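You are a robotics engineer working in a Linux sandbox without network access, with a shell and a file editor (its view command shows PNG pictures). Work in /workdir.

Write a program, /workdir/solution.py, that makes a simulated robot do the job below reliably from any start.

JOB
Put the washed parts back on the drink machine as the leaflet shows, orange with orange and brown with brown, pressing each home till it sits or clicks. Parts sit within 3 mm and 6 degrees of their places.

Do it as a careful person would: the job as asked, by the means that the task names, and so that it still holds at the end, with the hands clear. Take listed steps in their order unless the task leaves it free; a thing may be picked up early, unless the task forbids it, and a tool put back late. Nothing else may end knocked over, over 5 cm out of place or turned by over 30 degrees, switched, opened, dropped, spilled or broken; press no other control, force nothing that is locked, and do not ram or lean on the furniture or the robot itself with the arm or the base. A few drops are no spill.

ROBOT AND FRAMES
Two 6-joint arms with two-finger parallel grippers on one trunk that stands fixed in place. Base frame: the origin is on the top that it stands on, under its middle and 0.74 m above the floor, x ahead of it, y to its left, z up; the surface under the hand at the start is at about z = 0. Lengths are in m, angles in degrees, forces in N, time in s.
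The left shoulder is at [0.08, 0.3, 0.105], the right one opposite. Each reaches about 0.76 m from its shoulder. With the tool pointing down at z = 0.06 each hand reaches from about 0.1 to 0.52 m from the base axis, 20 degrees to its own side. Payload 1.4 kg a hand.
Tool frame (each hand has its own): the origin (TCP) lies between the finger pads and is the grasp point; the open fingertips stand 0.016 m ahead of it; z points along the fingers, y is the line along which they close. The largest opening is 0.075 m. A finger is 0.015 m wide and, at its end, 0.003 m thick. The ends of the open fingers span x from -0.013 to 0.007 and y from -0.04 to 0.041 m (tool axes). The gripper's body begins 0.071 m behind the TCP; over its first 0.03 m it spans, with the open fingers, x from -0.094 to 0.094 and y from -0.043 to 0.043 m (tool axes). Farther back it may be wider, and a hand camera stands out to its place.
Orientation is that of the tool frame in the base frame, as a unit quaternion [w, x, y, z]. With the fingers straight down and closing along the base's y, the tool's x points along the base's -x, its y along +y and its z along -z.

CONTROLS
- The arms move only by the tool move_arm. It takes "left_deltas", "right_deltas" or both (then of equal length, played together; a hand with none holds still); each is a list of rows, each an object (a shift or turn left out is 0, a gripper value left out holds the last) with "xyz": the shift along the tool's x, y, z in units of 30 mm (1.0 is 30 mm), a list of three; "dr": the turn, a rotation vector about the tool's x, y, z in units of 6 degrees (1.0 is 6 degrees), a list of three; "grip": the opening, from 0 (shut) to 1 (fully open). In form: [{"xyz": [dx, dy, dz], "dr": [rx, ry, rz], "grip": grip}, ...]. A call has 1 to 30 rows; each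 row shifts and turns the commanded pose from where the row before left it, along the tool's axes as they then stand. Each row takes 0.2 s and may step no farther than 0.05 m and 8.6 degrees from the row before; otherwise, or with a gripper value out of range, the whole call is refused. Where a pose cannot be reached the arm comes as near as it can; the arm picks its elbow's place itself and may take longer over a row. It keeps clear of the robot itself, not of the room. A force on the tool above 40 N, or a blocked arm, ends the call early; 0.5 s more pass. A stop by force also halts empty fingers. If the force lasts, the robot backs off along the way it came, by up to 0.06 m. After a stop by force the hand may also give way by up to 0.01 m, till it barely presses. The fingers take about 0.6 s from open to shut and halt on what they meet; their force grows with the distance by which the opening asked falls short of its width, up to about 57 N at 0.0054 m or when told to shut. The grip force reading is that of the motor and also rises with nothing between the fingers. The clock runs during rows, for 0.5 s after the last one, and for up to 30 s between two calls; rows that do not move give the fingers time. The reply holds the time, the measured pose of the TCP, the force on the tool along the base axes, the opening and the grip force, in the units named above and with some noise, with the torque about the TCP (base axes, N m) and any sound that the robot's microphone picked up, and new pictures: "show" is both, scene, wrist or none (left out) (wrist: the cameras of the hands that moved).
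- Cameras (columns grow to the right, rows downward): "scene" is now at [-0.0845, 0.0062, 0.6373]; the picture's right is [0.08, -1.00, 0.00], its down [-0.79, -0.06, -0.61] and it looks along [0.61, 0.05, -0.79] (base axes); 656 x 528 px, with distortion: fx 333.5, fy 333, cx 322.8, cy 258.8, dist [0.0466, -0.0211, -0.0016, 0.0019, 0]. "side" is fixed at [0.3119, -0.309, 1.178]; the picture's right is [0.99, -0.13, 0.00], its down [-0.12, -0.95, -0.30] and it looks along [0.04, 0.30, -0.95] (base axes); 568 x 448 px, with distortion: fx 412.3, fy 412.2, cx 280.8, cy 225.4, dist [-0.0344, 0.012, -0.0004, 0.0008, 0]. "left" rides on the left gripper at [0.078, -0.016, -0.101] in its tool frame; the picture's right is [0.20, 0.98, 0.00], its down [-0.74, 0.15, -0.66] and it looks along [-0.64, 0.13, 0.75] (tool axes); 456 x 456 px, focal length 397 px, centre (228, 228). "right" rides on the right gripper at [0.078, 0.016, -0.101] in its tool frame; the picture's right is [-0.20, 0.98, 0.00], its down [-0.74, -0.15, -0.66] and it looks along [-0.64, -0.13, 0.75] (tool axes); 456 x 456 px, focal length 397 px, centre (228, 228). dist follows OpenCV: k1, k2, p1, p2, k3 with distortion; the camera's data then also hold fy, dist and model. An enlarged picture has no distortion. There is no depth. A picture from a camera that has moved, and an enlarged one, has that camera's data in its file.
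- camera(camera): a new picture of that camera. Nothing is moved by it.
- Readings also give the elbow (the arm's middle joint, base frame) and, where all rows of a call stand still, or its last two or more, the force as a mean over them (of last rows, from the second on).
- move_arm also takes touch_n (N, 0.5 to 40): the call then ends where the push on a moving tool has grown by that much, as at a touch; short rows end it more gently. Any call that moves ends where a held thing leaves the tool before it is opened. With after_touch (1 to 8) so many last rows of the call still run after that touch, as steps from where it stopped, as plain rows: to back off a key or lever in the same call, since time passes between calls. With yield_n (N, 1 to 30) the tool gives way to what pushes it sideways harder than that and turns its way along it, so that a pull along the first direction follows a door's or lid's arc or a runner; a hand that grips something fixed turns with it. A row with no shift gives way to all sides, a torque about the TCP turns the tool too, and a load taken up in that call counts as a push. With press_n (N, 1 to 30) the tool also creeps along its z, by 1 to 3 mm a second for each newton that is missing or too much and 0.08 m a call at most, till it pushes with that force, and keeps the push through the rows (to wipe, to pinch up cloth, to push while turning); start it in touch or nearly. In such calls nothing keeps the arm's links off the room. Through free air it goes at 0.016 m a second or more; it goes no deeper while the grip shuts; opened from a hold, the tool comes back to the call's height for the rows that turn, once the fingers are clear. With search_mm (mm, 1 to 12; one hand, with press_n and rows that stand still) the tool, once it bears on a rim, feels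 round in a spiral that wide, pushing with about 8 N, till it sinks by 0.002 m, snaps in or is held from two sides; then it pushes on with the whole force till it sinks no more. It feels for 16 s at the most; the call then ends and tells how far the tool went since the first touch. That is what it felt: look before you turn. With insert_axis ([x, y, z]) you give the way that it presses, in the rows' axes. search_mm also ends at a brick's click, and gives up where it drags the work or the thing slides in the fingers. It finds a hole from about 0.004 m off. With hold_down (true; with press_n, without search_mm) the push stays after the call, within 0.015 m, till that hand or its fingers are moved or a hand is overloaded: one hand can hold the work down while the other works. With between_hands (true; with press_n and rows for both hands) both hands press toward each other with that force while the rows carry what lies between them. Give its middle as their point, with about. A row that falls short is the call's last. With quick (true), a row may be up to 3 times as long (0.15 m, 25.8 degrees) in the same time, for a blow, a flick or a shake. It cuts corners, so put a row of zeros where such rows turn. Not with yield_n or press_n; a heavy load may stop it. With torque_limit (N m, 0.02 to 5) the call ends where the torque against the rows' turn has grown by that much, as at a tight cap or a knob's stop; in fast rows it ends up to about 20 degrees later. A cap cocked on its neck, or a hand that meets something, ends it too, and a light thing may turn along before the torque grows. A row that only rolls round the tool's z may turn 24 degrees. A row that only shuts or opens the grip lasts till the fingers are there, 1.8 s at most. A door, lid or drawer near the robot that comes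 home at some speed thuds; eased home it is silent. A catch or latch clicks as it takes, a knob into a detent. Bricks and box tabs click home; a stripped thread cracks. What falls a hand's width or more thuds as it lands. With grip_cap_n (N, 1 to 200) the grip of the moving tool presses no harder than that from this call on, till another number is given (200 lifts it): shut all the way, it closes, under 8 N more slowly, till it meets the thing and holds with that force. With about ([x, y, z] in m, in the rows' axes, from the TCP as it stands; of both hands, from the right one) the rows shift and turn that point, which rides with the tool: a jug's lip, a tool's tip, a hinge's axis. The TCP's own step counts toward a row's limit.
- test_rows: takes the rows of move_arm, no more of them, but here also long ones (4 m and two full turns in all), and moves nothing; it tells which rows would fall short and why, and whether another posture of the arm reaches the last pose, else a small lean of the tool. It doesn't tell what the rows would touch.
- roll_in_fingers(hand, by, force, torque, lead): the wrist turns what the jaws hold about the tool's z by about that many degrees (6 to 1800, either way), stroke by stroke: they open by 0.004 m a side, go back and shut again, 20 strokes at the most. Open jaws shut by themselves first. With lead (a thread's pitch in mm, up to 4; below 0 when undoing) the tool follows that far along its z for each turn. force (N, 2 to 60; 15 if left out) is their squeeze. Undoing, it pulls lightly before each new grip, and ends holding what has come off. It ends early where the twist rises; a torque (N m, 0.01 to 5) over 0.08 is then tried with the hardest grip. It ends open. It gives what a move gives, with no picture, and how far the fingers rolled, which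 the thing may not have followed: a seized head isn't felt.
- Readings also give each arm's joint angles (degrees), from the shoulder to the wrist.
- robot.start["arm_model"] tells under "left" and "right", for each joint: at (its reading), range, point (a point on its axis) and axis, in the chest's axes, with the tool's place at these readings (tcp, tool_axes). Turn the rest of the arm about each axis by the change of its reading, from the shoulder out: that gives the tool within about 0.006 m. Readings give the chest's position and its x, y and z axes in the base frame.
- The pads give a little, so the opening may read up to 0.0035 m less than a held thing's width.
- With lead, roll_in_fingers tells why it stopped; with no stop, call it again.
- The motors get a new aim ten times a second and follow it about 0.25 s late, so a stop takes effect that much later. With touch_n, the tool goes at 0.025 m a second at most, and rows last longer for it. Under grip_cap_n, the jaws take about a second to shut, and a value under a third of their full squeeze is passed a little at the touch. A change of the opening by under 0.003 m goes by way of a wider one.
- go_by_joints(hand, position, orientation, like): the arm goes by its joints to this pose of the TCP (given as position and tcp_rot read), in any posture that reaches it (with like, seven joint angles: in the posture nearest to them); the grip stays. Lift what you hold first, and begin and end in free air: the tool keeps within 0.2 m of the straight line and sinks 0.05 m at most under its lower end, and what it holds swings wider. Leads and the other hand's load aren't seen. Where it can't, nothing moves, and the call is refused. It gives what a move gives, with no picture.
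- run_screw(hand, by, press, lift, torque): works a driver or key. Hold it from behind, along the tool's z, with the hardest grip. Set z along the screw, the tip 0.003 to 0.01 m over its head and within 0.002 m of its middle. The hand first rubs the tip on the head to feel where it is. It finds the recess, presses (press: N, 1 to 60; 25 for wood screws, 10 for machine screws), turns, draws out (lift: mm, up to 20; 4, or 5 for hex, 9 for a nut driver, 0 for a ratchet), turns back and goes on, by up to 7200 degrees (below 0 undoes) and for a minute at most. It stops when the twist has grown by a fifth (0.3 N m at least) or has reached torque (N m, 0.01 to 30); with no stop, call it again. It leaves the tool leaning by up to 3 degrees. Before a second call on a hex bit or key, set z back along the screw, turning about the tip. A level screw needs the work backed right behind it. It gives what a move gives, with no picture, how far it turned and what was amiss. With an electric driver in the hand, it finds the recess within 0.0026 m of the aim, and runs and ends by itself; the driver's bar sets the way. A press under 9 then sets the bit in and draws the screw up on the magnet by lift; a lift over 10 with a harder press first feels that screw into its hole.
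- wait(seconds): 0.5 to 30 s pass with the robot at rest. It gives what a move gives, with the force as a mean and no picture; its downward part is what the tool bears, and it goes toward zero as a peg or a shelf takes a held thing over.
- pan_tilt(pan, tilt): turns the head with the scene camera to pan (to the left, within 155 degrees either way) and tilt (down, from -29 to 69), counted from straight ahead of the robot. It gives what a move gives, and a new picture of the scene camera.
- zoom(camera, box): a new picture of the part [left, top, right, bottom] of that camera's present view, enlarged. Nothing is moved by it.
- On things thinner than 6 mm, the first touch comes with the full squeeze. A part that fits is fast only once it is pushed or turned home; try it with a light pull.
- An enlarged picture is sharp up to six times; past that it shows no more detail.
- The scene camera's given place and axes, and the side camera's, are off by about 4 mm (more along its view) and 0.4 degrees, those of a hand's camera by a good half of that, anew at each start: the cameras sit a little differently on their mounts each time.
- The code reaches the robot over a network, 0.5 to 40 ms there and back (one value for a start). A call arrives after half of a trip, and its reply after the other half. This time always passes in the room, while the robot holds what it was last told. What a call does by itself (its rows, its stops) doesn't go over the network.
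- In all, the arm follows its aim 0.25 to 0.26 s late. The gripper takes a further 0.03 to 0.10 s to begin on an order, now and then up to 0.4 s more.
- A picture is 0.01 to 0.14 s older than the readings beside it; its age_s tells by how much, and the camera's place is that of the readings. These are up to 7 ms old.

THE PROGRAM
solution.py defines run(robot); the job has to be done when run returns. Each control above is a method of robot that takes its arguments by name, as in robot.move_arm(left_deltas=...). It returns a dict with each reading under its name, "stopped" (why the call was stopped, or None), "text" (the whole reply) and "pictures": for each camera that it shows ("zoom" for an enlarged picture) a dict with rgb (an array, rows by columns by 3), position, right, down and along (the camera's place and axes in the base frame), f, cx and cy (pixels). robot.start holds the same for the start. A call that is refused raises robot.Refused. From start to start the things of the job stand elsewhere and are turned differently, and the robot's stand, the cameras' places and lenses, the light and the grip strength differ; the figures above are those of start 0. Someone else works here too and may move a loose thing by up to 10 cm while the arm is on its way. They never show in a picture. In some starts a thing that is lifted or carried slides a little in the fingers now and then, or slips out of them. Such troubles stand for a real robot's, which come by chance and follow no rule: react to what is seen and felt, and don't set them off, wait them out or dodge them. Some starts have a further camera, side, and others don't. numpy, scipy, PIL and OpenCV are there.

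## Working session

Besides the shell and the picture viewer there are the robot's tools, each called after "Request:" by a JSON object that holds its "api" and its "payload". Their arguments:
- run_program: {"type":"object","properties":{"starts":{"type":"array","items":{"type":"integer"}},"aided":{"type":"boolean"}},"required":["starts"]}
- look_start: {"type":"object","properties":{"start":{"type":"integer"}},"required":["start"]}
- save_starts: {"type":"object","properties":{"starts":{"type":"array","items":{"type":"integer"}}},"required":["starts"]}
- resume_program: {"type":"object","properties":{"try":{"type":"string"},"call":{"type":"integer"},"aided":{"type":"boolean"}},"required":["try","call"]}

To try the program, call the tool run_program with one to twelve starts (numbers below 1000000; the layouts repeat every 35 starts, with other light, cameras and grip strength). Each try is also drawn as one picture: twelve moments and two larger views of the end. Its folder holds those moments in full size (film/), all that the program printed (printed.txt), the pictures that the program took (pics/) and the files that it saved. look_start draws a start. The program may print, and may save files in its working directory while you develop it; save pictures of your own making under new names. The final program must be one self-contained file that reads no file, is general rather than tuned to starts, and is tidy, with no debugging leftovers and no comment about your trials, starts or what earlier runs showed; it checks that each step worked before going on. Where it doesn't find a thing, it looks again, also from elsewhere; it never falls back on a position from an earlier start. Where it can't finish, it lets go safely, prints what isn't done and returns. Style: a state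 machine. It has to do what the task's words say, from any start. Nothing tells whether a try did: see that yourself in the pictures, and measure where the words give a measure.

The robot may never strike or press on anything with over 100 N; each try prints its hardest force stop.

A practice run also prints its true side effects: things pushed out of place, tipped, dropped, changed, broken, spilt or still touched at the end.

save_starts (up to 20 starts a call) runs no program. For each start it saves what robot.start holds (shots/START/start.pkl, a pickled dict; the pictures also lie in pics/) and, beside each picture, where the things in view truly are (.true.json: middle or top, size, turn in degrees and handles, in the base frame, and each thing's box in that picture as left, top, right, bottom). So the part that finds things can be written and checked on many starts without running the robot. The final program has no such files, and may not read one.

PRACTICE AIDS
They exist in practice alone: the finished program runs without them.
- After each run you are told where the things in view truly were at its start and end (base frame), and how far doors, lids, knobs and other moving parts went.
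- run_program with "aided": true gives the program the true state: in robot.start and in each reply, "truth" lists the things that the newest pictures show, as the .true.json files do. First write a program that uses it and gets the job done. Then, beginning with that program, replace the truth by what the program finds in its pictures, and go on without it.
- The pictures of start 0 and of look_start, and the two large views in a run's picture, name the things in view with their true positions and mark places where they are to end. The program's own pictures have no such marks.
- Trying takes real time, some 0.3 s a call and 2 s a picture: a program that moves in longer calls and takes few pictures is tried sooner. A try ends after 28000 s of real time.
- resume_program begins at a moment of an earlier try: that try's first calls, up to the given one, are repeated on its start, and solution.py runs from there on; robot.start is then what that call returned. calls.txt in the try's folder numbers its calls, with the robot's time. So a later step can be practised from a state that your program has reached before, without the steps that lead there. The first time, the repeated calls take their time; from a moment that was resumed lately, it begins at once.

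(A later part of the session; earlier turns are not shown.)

```bash
cd /workdir && ls && ls src dev && wc -l src/* && cat dev/hook.py && cat dev/topple.py
```

```text
build.py
dev
lg
lq
lr
mont.py
old
pics
runs
shots
solution.py
src
start0
dev:
augeval.py
base.py
bundle.pkl
cmdchk.py
dry.py
dry_more.py
errs.py
feas.py
feas2.py
feas3.py
feas4.py
feas5.py
finds.py
fit0.py
fit1.py
fit2.out
fit2.py
fix.py
gates.py
gpfit.py
hand_fit.py
hook.py
items.py
kin.py
layouts.py
models0.py
moves.py
novel.py
par.pkl
par_zoom.pkl
pareval.py
paths.py
plan1.py
plans.py
relook.py
replay.py
sfit.py
shoves.py
show2.py
show3.py
sim.py
stat.py
stiff.py
sub.py
t.sh
t1.py
t2.py
t3.py
t4.py
t5.py
t6.py
t7.py
t_common.py
t_dyn.py
topple.py
tri.py
util.py
watch.py
watch2.py

src:
10_geometry.py
20_solids.py
30_shapes.py
35_parts.py
40_vision.py
50_kinematics.py
60_arm.py
70_planning.py
80_bench.py
82_search.py
85_grasps.py
90_job.py
   144 src/10_geometry.py
   181 src/20_solids.py
   154 src/30_shapes.py
   206 src/35_parts.py
   293 src/40_vision.py
   129 src/50_kinematics.py
   282 src/60_arm.py
   141 src/70_planning.py
   193 src/80_bench.py
   112 src/82_search.py
   144 src/85_grasps.py
   476 src/90_job.py
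  2455 total


# ===================== development harness (not part of the final file) =====================
import pickle, time as _time, traceback, base64, zlib, os
np.set_printoptions(precision=2, suppress=True, linewidth=200)
U6 = np.array([1e3] * 3 + [1 / DEG] * 3)
_LOG = open('log.txt', 'w'); _CALLS = []; _TRUTH = []; _N = [0]; _SNAPS = {}; _T0 = _time.time(); _PICS = [True]; TAG = ['']
def say(*a):
    print('[%d %.0fs]' % (_N[0], _time.time() - _T0), *a, file=_LOG, flush=True)
def six(T): return difference(np.eye(4), T) * U6
class Proxy:
    def __init__(s, robot): s._r = robot; s.start = robot.start; s.Refused = robot.Refused; _CALLS.append(('start', {}, s._strip(robot.start))); s._truth(robot.start); 'SNAP' in globals() and s._fake()
    def _fake(s): s.start = {**s.start, 'pictures': {h: dict(right=[1, 0, 0], down=[0, 1, 0], along=[0, 0, 1], position=[0, 0, 0]) for h in ('left', 'right')}}
    def _strip(s, r): return {**r, 'pictures': {c: {k: v for k, v in p.items() if k != 'rgb'} for c, p in r.get('pictures', {}).items()}}
    def _truth(s, r):
        t = r.get('truth')
        if t: _TRUTH.append((_N[0], t['things'] if isinstance(t, dict) else t))
    def __getattr__(s, name):
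        def f(**kw):
            r = getattr(s._r, name)(**kw); _N[0] += 1; _CALLS.append((name, kw, s._strip(r))); s._truth(r); _CALLS[-1][2]['n'] = _N[0]
            for c, pic in r.get('pictures', {}).items(): cv2.imwrite('p%03d%s.png' % (_N[0], c), np.asarray(pic['rgb'])[..., ::-1])
            h = 'left' if 'left_deltas' in kw else 'right' if 'right_deltas' in kw else kw.get('hand')
            if h:
                known = ('time', 'left_', 'right_', 'chest', 'head', 'left joints', 'right joints')
                extra = [l for l in r['text'].split('\n') if l and not l.startswith(known)]
                say('   .', h[0], len(kw.get(h + '_deltas', [])), {k: v for k, v in kw.items() if 'deltas' not in k} or '', 't', r['time'], 'F', r[h + '_force'], 'w %.1f/%.0f' % (r[h + '_width'] * 1e3, r[h + '_finger_force']), *extra)
            return r
        return f
def overlay(view, sets, k=1):
    im = np.clip(255 * (view.rgb / 255) ** 0.75, 0, 255).astype(np.uint8)
    if k != 1: im = cv2.resize(im, None, fx=k, fy=k, interpolation=cv2.INTER_CUBIC)
    im = np.ascontiguousarray(im)
    for e in sets:
        if e.view is view:
            for (u, v), s in zip((view.pixels(e.local()) + .5) * k - .5, e.agreement()):
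                cv2.circle(im, (int(u * 8), int(v * 8)), 7, (0, 255, 0) if s > .4 else (255, 0, 255), -1, cv2.LINE_AA, 3)
    return im
def draw(sets, tag=''):
    views = list({id(e.view): e.view for e in sets}.values())
    ims = []
    for v in views:
        im = overlay(v, sets, 640 / v.size[1]); ims.append(im[::-1, ::-1] if v.size[0] == v.size[1] else im)
    if ims: cv2.imwrite('v%03d%s.jpg' % (_N[0], tag), np.hstack(ims)[..., ::-1], [cv2.IMWRITE_JPEG_QUALITY, 88])
def per_body(sets):
    d = {}
    for e in sets: d.setdefault(getattr(e.body, 'title', e.body.name).replace('left ', 'L').replace('right ', 'R'), []).append(e.agreement())
    return ' '.join('%s:%.2f/%d' % (k, np.concatenate(v).mean(), sum(map(len, v))) for k, v in d.items())
def frames_of(b): return [b.machine, b.head, *b.mats.values(), *b.parts, *(f for a in b.arms.values() for f in (a.hand, a.eye))]
def plain(o): return {k: v for k, v in vars(o).items() if isinstance(v, (np.ndarray, int, float, str, bool, type(None))) and k not in ('parent', 'held')}
def vplain(v): return None if v is None else plain(v) | {'rgb': None}
def vmake(d, parent):
    if d is None: return None
    v = View.__new__(View); vars(v).update(d); v.parent = parent; return v
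JOB = [None]
def snapshot(b, key=None, **more):
    F = frames_of(b); j = JOB[0]
    job = j and dict(v=plain(j), todo=[b.parts.index(p) for p in j.todo], arm=j.arm and j.arm.side, grasp=j.grasp and replace(j.grasp, arm=j.grasp.arm.side).__dict__)
    _SNAPS[key or _N[0]] = pickle.dumps(dict(frames=[(plain(f), F.index(f.parent) if f.parent in F else None) for f in F], bench=plain(b), ov=vplain(b.overview), job=job,
        arms={s: (plain(a), plain(a.offsets) | {'inverse': None, 'known': None}, F.index(a.held) if a.held else None, vplain(a.view)) for s, a in b.arms.items()}, more=more))
def restore(b, blob, note=True, j=None):
    d = pickle.loads(blob); F = frames_of(b)
    for f, (v, p) in zip(F, d['frames']): vars(f).update({k: x for k, x in v.items() if k != 'home' or 'NEWHOME' not in globals()}); f.parent = None if p is None else F[p]
    vars(b).update(d['bench']); b.overview = vmake(d['ov'], b.head)
    for s, (v, o, h, w) in d['arms'].items(): a = b.arms[s]; vars(a).update(v); vars(a.offsets).update(o); a.view = vmake(w, a.eye); a.hand.shape = hand_shape(a.eye.local); a.offsets.solve(); a.held = None if h is None else F[h]; a.span = a.held.kind.width if a.held and not a.span else a.span; a.note(b.robot.start) if note else (a.reckon(), [setattr(f, 'local', shift(y=k * a.width / 2)) for k, f in zip(SIDES, a.fingers)])
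    if j:
        s = d['job']; vars(j).update(s['v']); j.todo = [b.parts[i] for i in s['todo']]; j.arm = s['arm'] and b.arms[s['arm']]; j.grasp = s['grasp'] and Grasp(**{**s['grasp'], 'arm': b.arms[s['grasp']['arm']]})
    return d['more']
def true_error(b, p, since=0):
    ts = [t for n, ts in _TRUTH[-4:] if n >= since for t in ts if t['name'].endswith(p.name) and 'centre' in t and (p.name != 'canister' or 'lid' not in t['name'])]
    if not ts: return ''
    o = np.array([.289, .040 if b.machine.world[1, 3] > -.01 else -.06, 0]); e = carry(inverse(b.machine.world), p.middle)
    t = min(ts[::-1], key=lambda t: round(np.linalg.norm(t['centre'] - o - e), 2)); c = (t['centre'] - o) / MM
    return 'TRUE off %s yaw %s tilt %s ERR %s' % ((c - carry(p.home, p.shape.middle) / MM).round(), t.get('yaw'), t.get('tilt'), (e / MM - c).round(1))
def where(b, p): return (difference(b.machine.world @ p.home, p.world) * U6).round(1)
_look = Bench.look
def look(b, arm, subject=None, watcher=None, *a, **k):
    h0 = arm.hand.world; s0 = None if subject is None else subject.local; t = _time.time(); n0 = _N[0] + 1; snapshot(b, ('pre', n0), side=arm.side, subject=subject and b.parts.index(subject), helped=bool(watcher)); r = _look(b, arm, subject, watcher, *a, **k)
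    snapshot(b, ('look', n0), side=arm.side, subject=subject and b.parts.index(subject), eyes=[v.world for v in {id(e.view): e.view for e in b.seen}.values()], tag=TAG[0])
    w = where(b, subject) if subject else None
    say('  look', arm.name[0] + ('+' if watcher else ''), r if not isinstance(r, float) else round(r, 2), 'hand', (difference(h0, arm.hand.world) * U6).round(1),
        *(('subj %.2f' % b.sights[subject], (difference(s0, subject.local) * U6).round(1)) if subject else ()), *(('AT', w) if subject and abs(w[:3]).max() < 160 else ()), '%.1fs' % (_time.time() - t), subject and true_error(b, subject, n0) or '', *(['GONE', g] if (g := [p.title for p in b.missing(b.parts) if p is not subject]) else []), '\n        ', 'delta', ((arm.q - arm.read) / DEG).round(2), per_body(b.seen))
    if _PICS[0]: draw(b.seen)
    return r
Bench.look = look
def truth_of(p):
    ts = [t for n, ts in _TRUTH[-1:] for t in ts if t['name'].endswith(p.name) and 'centre' in t and (p.name != 'canister' or 'lid' not in t['name'])]
    return [t for t in ts if len(ts) == 1 or all(np.linalg.norm(o.middle - t['centre']) > .02 for o in JOB[0].bench.parts if o.kind is p.kind and o is not p)]
_shifted = Bench.shifted
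def shifted(b, part):
    w0 = part.world; k0 = b.sights[part]; r = _shifted(b, part)
    if r: say('  shifted', part.title, '%.2f' % k0, (difference(w0, part.world) * U6).round(1))
    return r
Bench.shifted = shifted
def logged(name):
    f = getattr(Search, name)
    def g(s, *a):
        t = _time.time(); b, part = s.bench, s.part; snapshot(b, (name, _N[0] + 1), subject=b.parts.index(part), pixels=a[2:]); r = f(s, *a); x = s.best
        say('  ' + name, part.title, 'best %.2f w %.2f' % (x.rating, x.weight), (carry(x.place, part.shape.middle) / MM).round(), 'up', x.place[2, :3].round(2), '%.1fs' % (_time.time() - t), *([np.round(a[2]).tolist()] if a[2:] else []))
        return r
    setattr(Search, name, g)
for _name in ('nearby', 'among'): logged(_name)
_settle = Search.settle
def settle(s, enough):
    r = _settle(s, enough); part = s.part
    if r: say('  search', part.title, r, (difference(s.start, part.world) * U6).round(1), 'NOW', (part.middle / MM).round(), true_error(s.bench, part))
    return r
Search.settle = settle
_stock = Bench.take_stock
def take_stock(b, priors):
    first = bool(priors); m0 = [m.local for m in b.mats.values()]; _stock(b, priors)
    say('  stock', [(difference(a, m.local) * U6).round(1)[[0, 1, 5]] for a, m in zip(m0, b.mats.values())], ['%.2f' % b.sights[f] for f in (b.machine, *b.mats.values())], per_body(b.seen))
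    if not first and _TRUTH and JOB[0]:
        p = JOB[0].part; n = _N[0] + 1; b.robot.camera(camera='scene'); ts = truth_of(p)
        for t in ts[:1]: enlarged(b.robot, 'scene', b.overview, np.array(t['centre']), p.size + 140)
        snapshot(b, ('case', n), subject=b.parts.index(p), truth=ts); say('  CASE', n, p.title, [(t['centre'], t.get('yaw'), t.get('tilt')) for t in ts])
Bench.take_stock = take_stock
_call = Arm.call; _DROPPED = set(); _RNG = np.random.default_rng(); _WHEN = {}
def call(a, rows):
    p = a.held
    if 'DROPS' in globals() and p is not None and p.parent is a.hand and p not in _DROPPED:
        when = _WHEN.setdefault(p, _RNG.choice(['lift', 'carry', 'no'], p=[.35 * DROPS, .65 * DROPS, 1 - DROPS]))
        if when == TAG[0] and len(rows) > (4, 9)[when == 'carry']:
            _DROPPED.add(p); k = int(_RNG.integers(1, len(rows) - 3)); rows = [dict(r) for r in rows[:k + 3]]; rows[k]['grip'] = min((a.width + 16) / 75, 1)
            a.note(a.robot.move_arm(**{a.name + '_deltas': rows})); a.note(a.robot.move_arm(**{a.name + '_deltas': [{}, {}]})); a.shut = False; a.span = -9
            say('INJECT', when, k, (p.middle / MM).round()); a.command = a.chain.tool(a.read); raise Trouble('it slipped out of the fingers')
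    return _call(a, rows)
Arm.call = call
_route = Room.route
def route(s, *a, **k):
    t = _time.time(); r = _route(s, *a, **k)
    if _time.time() - t > 1.5: say('  route', len(r), '%.1fs' % (_time.time() - t))
    return r
Room.route = route
_after = Job.after
def after(j, s, t): say('TROUBLE', repr(t), [f.name for f in traceback.extract_tb(t.__traceback__) if f.name != 'g'][1:]); dump(); return None if globals().get('STRICT') else _after(j, s, t)
Job.after = after
_pb = Job.put_back
def put_back(j):
    r = _pb(j)
    if 'SKIP' not in globals() or not j.todo: return r
    gone = [j.todo.pop(0)]
    for p in list(j.todo):
        if any(p.goes_on(g) for g in gone): gone.append(p); j.todo.remove(p)
    say('SKIPPED', [p.title for p in gone]); j.failures = Counter(); j.gate = j.misses = 0; return j.plan if j.todo else j.finish
Job.put_back = put_back
def wrap_states():
    import functools
    def wrap(name, f):
        @functools.wraps(f)
        def g(j, *a):
            JOB[0] = j; TAG[0] = name; snapshot(j.bench, _N[0] or 'zero', state=name) if _N[0] not in _SNAPS else 0
            say('==', name, j.part.title if j.todo else '', *a, *(('grasp', j.grasp.arm.name, '%.1f' % j.grasp.strain, six(j.grasp.grip).round(), j.grasp.width, j.grasp.spot is not None and six(j.grasp.spot).round(), j.grasp.handed) if name == 'pick' else ()))
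            if name == 'plan': dump()
            return f(j, *a)
        return g
    for name in STATES:
        if hasattr(Job, name): setattr(Job, name, wrap(name, getattr(Job, name)))
STATES = 'rise survey calibrate plan pick lift set_down carry align enter press release shove check finish search recover put_back regrip review'.split()
def dump(): pickle.dump(dict(calls=_CALLS, snaps=_SNAPS), open('calls.pkl', 'wb'))
def run(robot):
    try:
        wrap_states(); j = JOB[0] = Job(Proxy(robot)); state = None
        if 'SNAP' in globals(): more = restore(j.bench, SNAP, j=j); state = getattr(j, globals().get('STATE') or more['state'])
        if 'ONLY' in globals(): j.todo = [p for p in j.todo if p.name in ONLY or p.title in ONLY]
        if 'test' in globals(): test(j)
        else: j.run(state)
    except Exception: say(traceback.format_exc()); print(traceback.format_exc()[-300:])
    finally: dump(); say('END')
"""planning for toppled parts: python3 dev/topple.py layout seed [kinds]"""
import os,sys
ARGS=sys.argv[1:];sys.argv=sys.argv[:1]
exec(open('/workdir/dev/dry.py').read())
rng=np.random.default_rng(int(ARGS[1]));n=int(ARGS[0])
for kind in KINDS:
  if ARGS[2:] and kind.name not in ARGS[2:]: continue
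  for tumble in (UPRIGHT,UPRIGHT,*kind.tumbles[:2]):
    b=bench(n);J=Job(b.robot);J.bench=b;NOTE.clear();t0=time.time()
    part=[p for p in b.parts if p.kind is kind][rng.integers(len(kind.sides))];k=b.parts.index(part)
    for p in b.parts[:k]: p.parent=b.machine;p.local=p.home
    J.todo=[part]
    for s,a in b.arms.items(): put_arm(a,aside(s))
    while True:
        T=shift(rng.uniform(110,430),part.side*rng.uniform(-40,330))@spin(z=rng.uniform(-180,180))@part.resting(tumble)
        if clearance(place_beads(T,outline_beads(part.shape)),[x for x in b.standing(part) if x is not b.table and x.name!='mat'])<3*MM: continue
        for z in (0,8.1):
            if clearance(place_beads(shift(z=z)@T,outline_beads(part.shape)),list(b.mats.values()))>0: break
        else: continue
        part.put(shift(z=z)@T);break
    at=(part.middle/MM).round();STATE=J.plan;steps=0
    while STATE and STATE.__name__!='align' and steps<16:
        try:
            name=STATE.__name__;t1=time.time();STATE=STATE();steps+=1
            if name=='plan': NOTE.append('%s%s w%g s%.0f %.0fs'%(J.grasp.arm.name[0],'' if J.grasp.spot is None else ':hand' if J.grasp.handed else ':stage',J.grasp.width,J.grasp.strain,time.time()-t1)+('' if J.grasp.spot is None else ' z%.0f up%.1f'%(J.grasp.spot[2,3]/MM,J.grasp.spot[2,2])))
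        except Trouble as e: NOTE.append('FAIL %s: %s'%(STATE.__name__,e));break
    print(part.title,tumble,at,round(heading(part.world)),NOTE,flush=True)
```

```bash
cd /workdir && cat src/90_job.py
```

```text
# --------------------------------------------------------------------------
# The job, as a state machine: each state does one step and names the next
# --------------------------------------------------------------------------

PATIENCE = 6


def aside(side):
    return hand_at(150, 470 * side, 190, 50 * side, 15)


def drawn_back(hand):
    return shift(z=15) @ hand @ shift(z=-20)


class Job:
    def __init__(self, robot):
        self.robot, self.bench = robot, Bench(robot)
        self.todo = list(self.bench.parts)
        self.failures = Counter()       # of each state, with the present part
        self.arm, self.grasp = self.bench.arms[LEFT], None
        self.gate = self.misses = 0

    def run(self, state=None):
        state = state or self.rise
        while state:
            try:
                state = state()
            except (Trouble, self.robot.Refused) as trouble:
                state = self.after(state, trouble)

    def after(self, state, trouble):
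        """The state that follows on a step that did not work."""
        self.failures[state.__name__] += 1
        self.bench.pause()
        if self.failures[state.__name__] < PATIENCE:
            again = (self.rise, self.survey, self.calibrate, self.release, self.put_back, self.finish)
            return state if state in again else self.recover
        if state == self.finish:
            print(f"Not done: drawing the hands clear ({trouble}).")
            return None
        if state == self.put_back:
            print(f"Not done: laying down what is held ({trouble}).")
            return self.finish
        print(f"Not done: {self.part.title} ({trouble})", *(part.title for part in self.todo[1:]), sep=", ")
        return self.put_back

    # Where the present part is, and where it has to go

    @property
    def part(self):
        return self.todo[0]

    @property
    def kind(self):
        return self.part.kind

    @property
    def other(self):
        return self.bench.arms[-self.arm.side]

    @property
    def planner(self):
        return Planner(self.bench, self.part, sum(self.failures.values()))

    @property
    def home(self):
        return self.bench.machine.world @ self.part.home

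    @property
    def way(self):
        return self.bench.machine.world[:3, :3] @ self.kind.way

    @property
    def leads(self):
        return np.array(self.kind.gates[self.gate].leads) * MM

    @property
    def leading(self):
        """The middle of the leading points, in the hand."""
        return carry(self.part.local, self.leads.mean(0))

    @property
    def stations(self):
        """The part's poses through its gate; from the second miss on, each try aims a little elsewhere."""
        count = max(self.misses - 1, 0)
        across = 0.6 * (count % 5) * np.roll([np.cos(2.4 * count), np.sin(2.4 * count), 0], self.kind.level)
        return [shift(*across) @ station for station in self.kind.stations(self.arm.side, self.gate)]

    def seat(self, part):
        return next(other for other in self.bench.parts if part.goes_on(other))

    def before(self, distance):
        return shift(*-distance * self.kind.way) @ self.stations[0]

    def carrying(self, station):
        """The hand's pose that brings the part to a pose relative to its home."""
        return self.home @ station @ inverse(self.part.local)

    def off(self, station):
        """How far (mm) the part's leading points are from those of a pose: short of it, and beside the way."""
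        miss = (carry(self.home @ station, self.leads) - carry(self.part.world, self.leads)) / MM
        return (miss @ self.way).max(), np.linalg.norm(np.cross(miss, self.way), axis=1).max()

    def past_gate(self):
        gate = self.kind.gates[self.gate]
        short, beside = self.off(gate.place)
        return beside < 7 and (short < 4.5 - gate.depth or self.arm.clicked)

    def near_gate(self):
        short, beside = self.off(self.kind.gates[self.gate].place)
        return beside < 12 and short < 12

    def sits(self):
        """Whether the last look showed the part in its place; what has been put right before is judged more mildly."""
        distance, angle = np.array(self.part.astray()) / (1 + self.failures["check"] / 4)
        return self.part.pressed and self.bench.sights[self.part] > 0.25 and distance < 2.4 and angle < 4.5

    def unlatched(self, part):
        """What to press again after a latch was heard to let go: of the parts that top a stack, the one most out of line."""
        tops = [other for other in self.bench.parts if other.placed and other.side == part.side
                and other.kind.shoves is None and (other is part or other.name in ("trap", "canister"))]
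        return min(tops, key=lambda top: self.bench.sights[top] if self.bench.due[top] > 40 else 0.5, default=part)

    def missed(self, why):
        """The trouble of a part that cannot be picked up where it was thought to be."""
        self.part.missed.append(self.part.origin)
        return Trouble(why)

    # Moves that several states share

    def go(self, arm, goal, opening=None):
        room = Room(arm, self.bench.obstacles(arm), arm.width if opening is None else opening, arm.held)
        arm.travel(room.route(arm.chain.joints(goal)), room.pace, opening)

    def clear_view(self):
        for side, arm in self.bench.arms.items():
            if arm.held is None:
                self.go(arm, aside(side))

    def vantages(self, side):
        return (self.bench.machine.world @ hand_at(-40, 190 * side, 190, -10 * side, 20),
                self.bench.mats[side].world @ hand_at(-110, 0, 150, 0, 10))

    def post(self, arm, station, bodies):
        """Bring a hand to where it sees the part at a station, clear of the other arm's bodies."""
        x, y, z = carry(self.part.home @ station, self.part.shape.middle) / MM
        posts, costs = [], []
        for back, out, high, yaw, pitch in product(range(-190, 0, 30), range(110, 240, 30), range(160, 330, 25),
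                                                   (-14, 0, 14), (-7, 0, 7)):
            ahead, across = x - back, y - out * arm.side
            aim = np.arctan2([across, z - high], [ahead, np.hypot(ahead, across) + 128]) / DEG
            posts.append(hand_at(back, out * arm.side, high, aim[0] + yaw, aim[1] + 60 + pitch))
            costs.append(abs(high - z - 75) / 40 + abs(abs(aim[0]) - 65) / 12 + abs(out - 150) / 60
                         + abs(yaw) / 14 + abs(pitch) / 7)
        posts, costs = np.array([*self.bench.machine.world @ posts, aside(arm.side)]), np.array([*costs, 40])
        room = Room(arm, self.bench.standing() + bodies, 0)
        q = arm.chain.joints(posts)
        costs += 15 / np.maximum(room.leeway(q), 0.1) + np.maximum(12 - room.leeway(q), 0) / 2
        good = np.r_[np.argsort(costs)[:500], -1]
        gaps = room.gaps(q[good]) / MM
        self.go(arm, posts[good[np.nanargmin(costs[good] + 15 / np.maximum(gaps, 0.1) + np.maximum(28 - gaps, 0) / 2)]], 0)
        self.bench.look(arm)

    def post_watcher(self, *workings):
        """Let the other hand watch the part go in, clear of the working arm at some poses."""
        arm, opening = self.arm, self.kind.opening(self.kind.width)
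        ghosts = [body for working in workings for body in arm.ghost(arm.chain.joints(working), opening)]
        loads = [Body("load", arm.held.shape, working @ arm.held.local) for working in workings if arm.held]
        self.post(self.other, self.before(0), arm.bodies + ghosts + loads)

    def look(self):
        self.bench.look(self.arm, self.part, self.other)

    def let_go(self, arm):
        if arm.held is not None:
            arm.held.attach(self.bench.machine)
            arm.held = None
        if arm.shut and arm.width > 0.6:
            arm.grip(self.kind.opening(arm.width))
        arm.travel(way_out(arm, arm.hand.world, arm.width, self.bench.obstacles(arm)), 14)

    # The states

    def rise(self):
        for side, arm in self.bench.arms.items():
            up = shift(-40, 0, 60) @ arm.hand.world @ spin(y=-12)
            first = arm.line(up) if arm.hand.world[2, 3] < 160 * MM else [arm.q]
            arm.travel(np.vstack([first, arm.chain.joints(aside(side))]), 40)
        return self.survey

    def survey(self):
        tries = self.failures["survey"]
        self.bench.survey((0, 10, -10)[tries % 3], 52 + 6 * (tries // 3))
        for part in self.bench.missing(self.todo):
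            Search(self.bench, part).nearby().settle(0.38)
        self.bench.remember()
        return self.calibrate

    def calibrate(self):
        for side, arm in self.bench.arms.items():
            found = self.bench.find_fingers(arm)
            for place in self.vantages(side):
                self.go(arm, place)
                found = found or self.bench.find_fingers(arm)
                self.bench.look(arm)
            if not found:
                raise Trouble("the fingers were not found in the picture")
        return self.plan

    def plan(self):
        if self.failures["regrasp"] >= PATIENCE:
            raise Trouble("no grip takes it home")
        self.part.origin, self.gate = self.part.world, 0
        self.grasp = self.planner.grasp()
        if self.grasp is None:
            raise self.missed("no grip reaches it")
        self.arm = self.grasp.arm
        self.failures["regrasp"] += self.grasp.spot is not None
        return self.pick

    def pick(self):
        bench, arm, other, part, grasp = self.bench, self.arm, self.other, self.part, self.grasp
        grip, opening = grasp.turn @ grasp.grip, self.kind.opening(grasp.width)
        reach = arm.line(shift(z=50) @ part.world @ grip, part.world @ grip)
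        if other.held is None and not Room(arm, other.bodies, opening).gaps(reach).min() > 25 * MM:
            self.go(other, aside(other.side))
        above = inverse(part.world) @ arm.chain.tool(way_out(arm, part.world @ grip, opening, bench.obstacles(arm))[-1])
        self.go(arm, part.world @ above, opening)
        bench.look(arm, part)
        if bench.sights[part] < 0.25 - 0.03 * self.failures["pick"]:
            raise self.missed("it is not where it was")
        if not self.failures["pick"] and bench.missing(self.todo):
            raise Trouble("something beside it has been moved")
        if arm.descend(part.world @ above, part.world @ grip) > 7 + 2 * self.failures["pick"]:
            raise Trouble("the fingers have met something")
        arm.span = grasp.width
        arm.grip(0)
        if not arm.holding():
            raise (self.missed if self.failures["pick"] else Trouble)("the fingers did not close on it")
        part.origin, part.placed, part.pressed = part.world, False, False
        part.put(part.world @ grasp.turn)
        part.doubt = seen_from(grasp.turn, part.doubt) + seen_from(inverse(grasp.grip), spread(0.1, 1.5, 0.1, 0.01, 0.01, 2))
        arm.held, arm.clicked, part.taken = part, False, inverse(grasp.grip)
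        if other.held is part:
            self.let_go(other)
            part.doubt = spread(2, 2, 2, 2, 2, 2)
        bench.look(arm, part)
        part.attach(arm.hand)
        part.slide()
        if grasp.spot is None and self.past_gate():
            self.post_watcher(arm.hand.world)
            self.look()
            return self.advance
        return self.lift

    def lift(self):
        arm = self.arm
        room = Room(arm, self.bench.obstacles(arm), arm.width)
        tops = [shift(z=height) @ arm.hand.world for height in (35, 25, 15)]
        arm.glide(next((top for top in tops if np.isfinite(room.strain(top[None]))[0]), tops[-1]))
        self.bench.look(arm, self.part)
        return self.carry if self.grasp.spot is None else self.set_down

    def set_down(self):
        arm, part, spot, handed = self.arm, self.part, self.grasp.spot, self.grasp.handed
        self.go(self.other, aside(self.other.side))
        self.go(arm, shift(z=15) @ spot @ inverse(part.local))
        self.bench.look(arm, part)
        arm.push(spot @ inverse(part.local), DOWN, carry(part.local, part.shape.middle), 0 if handed else 3)
        self.bench.look(arm, part)
        part.attach(self.bench.machine)
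        part.doubt = spread(2, 2, 2, 1.5, 1.5, 2)
        if not handed:
            part.lay(spot)
            self.let_go(arm)
        return self.plan

    def carry(self):
        arm, part, kind = self.arm, self.part, self.kind
        strains = self.planner.placing(arm, kind.alike @ inverse(part.local), 4)
        if self.grasp.spot is not None or arm.span != kind.width or not np.isfinite(strains.min()):
            self.grasp = self.planner.regrasp(arm)
            return self.set_down
        turned = inverse(kind.alike[strains.argmin()])
        part.local, part.taken, self.gate = part.local @ turned, part.taken @ turned, 0
        if arm.side != part.side or arm.side * (part.middle - self.bench.machine.middle)[1] < 100 * MM:
            self.go(self.other, aside(self.other.side))
            self.go(arm, self.carrying(self.before(15)))
        self.post_watcher(self.carrying(self.before(10)), self.carrying(kind.rest))
        self.go(arm, self.carrying(self.before(15)))
        self.look()
        return self.align

    def align(self):
        within = 2.2 if self.kind.gates[self.gate].cant else 1.3
        for _ in range(3):
            self.arm.approach(self.carrying(self.before(3)), self.way, carry(self.part.local, self.leads), 0.6 * within)
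            self.look()
            if self.off(self.before(3))[1] < within:
                break
        return self.enter

    def enter(self):
        arm, gate = self.arm, self.kind.gates[self.gate]
        arm.clicked, wiggle = False, self.misses % 2 * gate.wiggle
        if gate.force or wiggle:
            arm.push(self.carrying(self.before(-2 if gate.force else -4)), self.way, self.leading, gate.force, wiggle=wiggle)
        else:
            arm.feel([self.carrying(station) for station in self.stations[1:]])
        self.look()
        if self.past_gate():
            return self.advance
        self.misses += 1
        if self.misses % 4 == 0:
            raise Trouble("it does not go in")
        return self.align

    def advance(self):
        if self.gate + 1 == len(self.kind.gates):
            return self.press
        self.gate, self.misses = self.gate + 1, 0
        if self.past_gate():
            return self.advance
        self.arm.glide(self.carrying(self.before(6)), 4)
        return self.align

    def press(self):
        arm, kind, failed = self.arm, self.kind, self.failures["press"]
        for force in kind.forces:
            arm.push(self.carrying(kind.rest), self.way, self.leading, force)
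            if not arm.clicked or self.off(kind.rest)[0] > 2.5:
                self.look()
            short, beside = self.off(kind.rest)
            within = 8 if kind.shoves is not None else 1.5 + arm.clicked + failed / 2
            caught = arm.clicked or not (self.part.clicks or arm.popped) or (failed and force == kind.forces[-1])
            if caught and short < within and beside < within + 3.5:
                self.part.pressed = True
                return self.release
        raise Trouble("it does not go all the way in")

    def release(self):
        part = self.part
        part.origin, part.placed, part.doubt = part.world, True, spread(2, 2, 2, 2, 2, 2)
        self.let_go(self.arm)
        if self.kind.shoves is not None:
            return self.shove
        part.local = part.home
        if part.kind.seat and self.seat(part).kind.shoves is not None:
            self.todo.insert(0, self.seat(part))
            return self.shove
        return self.check

    def shove(self):
        arm, part, kind = self.arm, self.part, self.kind
        opening, back = (kind.opening(kind.width), np.eye(4)) if kind.nudges else (0, shift(*-10 * kind.way))
        room = Room(arm, self.bench.obstacles(arm, part), opening)
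        strains = room.strain(part.world @ back @ kind.shoves, 2) + room.strain(self.home @ kind.shoves, 2)
        if not np.isfinite(strains.min()):
            raise Trouble("no finger reaches it")
        hand = kind.shoves[strains.argmin()]
        start, goal = part.world @ back @ hand, self.home @ shift(*3 * kind.way) @ hand
        if Room(arm, self.other.bodies, opening).gaps(arm.chain.joints(np.array([start, goal]))).min() < 12 * MM:
            self.post_watcher(start, goal)
        self.go(arm, drawn_back(start), opening)
        self.look()
        arm.approach(part.world @ back @ hand, self.way, TIPS[:1], 1.5)
        arm.grip(0)
        if not kind.nudges:
            arm.push(goal, self.way, TIPS[1], kind.forces[-1], 6)
        elif arm.width > kind.width / 2:
            arm.coax(goal, self.way, kind.nudges)
        else:
            part.placed = False
            raise Trouble("the fingers did not close on it")
        arm.grip(opening)
        arm.glide(self.home @ shift(*-20 * kind.way) @ hand)
        part.local, part.doubt, part.pressed = part.home, spread(*kind.slack) / 8, True
        self.let_go(arm)
        return self.check

    def check(self):
        part = self.part
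        self.look()
        if not self.sits():
            for arm in (self.arm, self.other):
                self.post(arm, np.eye(4), self.bench.arms[-arm.side].bodies)
            self.look()
        if not self.sits():
            raise Trouble("it does not sit in its place")
        self.todo.pop(0)
        astray = motion(difference(part.home, part.local) * [1, 1, 0, 0, 0, part.kind.turns != ROUND])
        for other in self.todo:
            if other.goes_on(part) and not other.placed:
                other.home = part.home @ astray @ inverse(part.home) @ other.home
        if self.arm.popped:
            self.arm.popped = False
            self.todo.insert(0, self.unlatched(part))
            self.part.pressed, self.part.clicks = False, True
            raise Trouble("a latch has let go")
        if self.todo and self.part.placed:
            return self.check
        self.failures, self.gate, self.misses = Counter(), 0, 0
        return self.plan if self.todo else self.finish

    def recover(self):
        part = self.part
        if self.other.held is part:
            self.arm.held = None
            self.let_go(self.arm)
            self.arm = self.other
        arm = self.arm
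        if arm.held is not None and arm.holding():
            part.parent, part.local = arm.hand, part.taken
            if self.grasp.spot is None and self.near_gate():
                self.look()
                return self.advance if self.past_gate() else self.align
            self.bench.look(arm, part)
            return self.carry
        if arm.held is not None and self.near_gate():
            return self.release
        self.let_go(arm)
        if part.placed and self.bench.sights[part] > 0.25:
            return self.shove if self.kind.shoves is not None and self.off(np.eye(4))[1] < 8 else self.plan
        return self.search

    def search(self):
        bench, part, last = self.bench, self.part, self.part.middle
        moved = bench.missing(self.todo[1:])
        self.clear_view()
        part.put(part.origin)
        bench.take_stock({})
        for other in dict.fromkeys(moved + bench.missing(self.todo[1:])):
            Search(bench, other).nearby().settle(0.38)
        search = Search(bench, part).nearby()
        for outlook in () if search.sure(0.55) else self.outlooks(search, last):
            search.among(*outlook)
            if search.sure(0.44):
                break
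        if not search.settle(0.2):
            raise Trouble("it was not found")
        part.face_home()
        part.placed = part.astray()[0] < 15
        return self.plan

    def outlooks(self, search, last):
        """Cameras with the points of their views at which to seek the part, for as long as they are asked for."""
        bench, part = self.bench, self.part
        likely = np.array([last * [1, 1, 0], *(carry(place, part.shape.middle) for place in (part.usual.world, self.home))])
        yield "scene", bench.overview, [*search.changes(), *bench.overview.project(likely)]
        for side, arm in bench.arms.items():
            for place in self.vantages(side):
                self.go(arm, place)
                bench.look(arm)
                yield arm.name, arm.view, search.oddities(arm.view)
            self.go(arm, aside(side))

    def put_back(self):
        """Lay what is still held where it came from."""
        for arm in self.bench.arms.values():
            if arm.held is not None:
                if arm.holding() and arm.held.parent is arm.hand and not self.past_gate():
                    self.go(arm, shift(z=25) @ arm.held.origin @ inverse(arm.held.local))
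                    self.bench.look(arm, arm.held)
                    arm.glide(arm.held.origin @ inverse(arm.held.local), 4)
                self.let_go(arm)
        return self.finish

    def finish(self):
        self.clear_view()


def run(robot):
    Job(robot).run()
```

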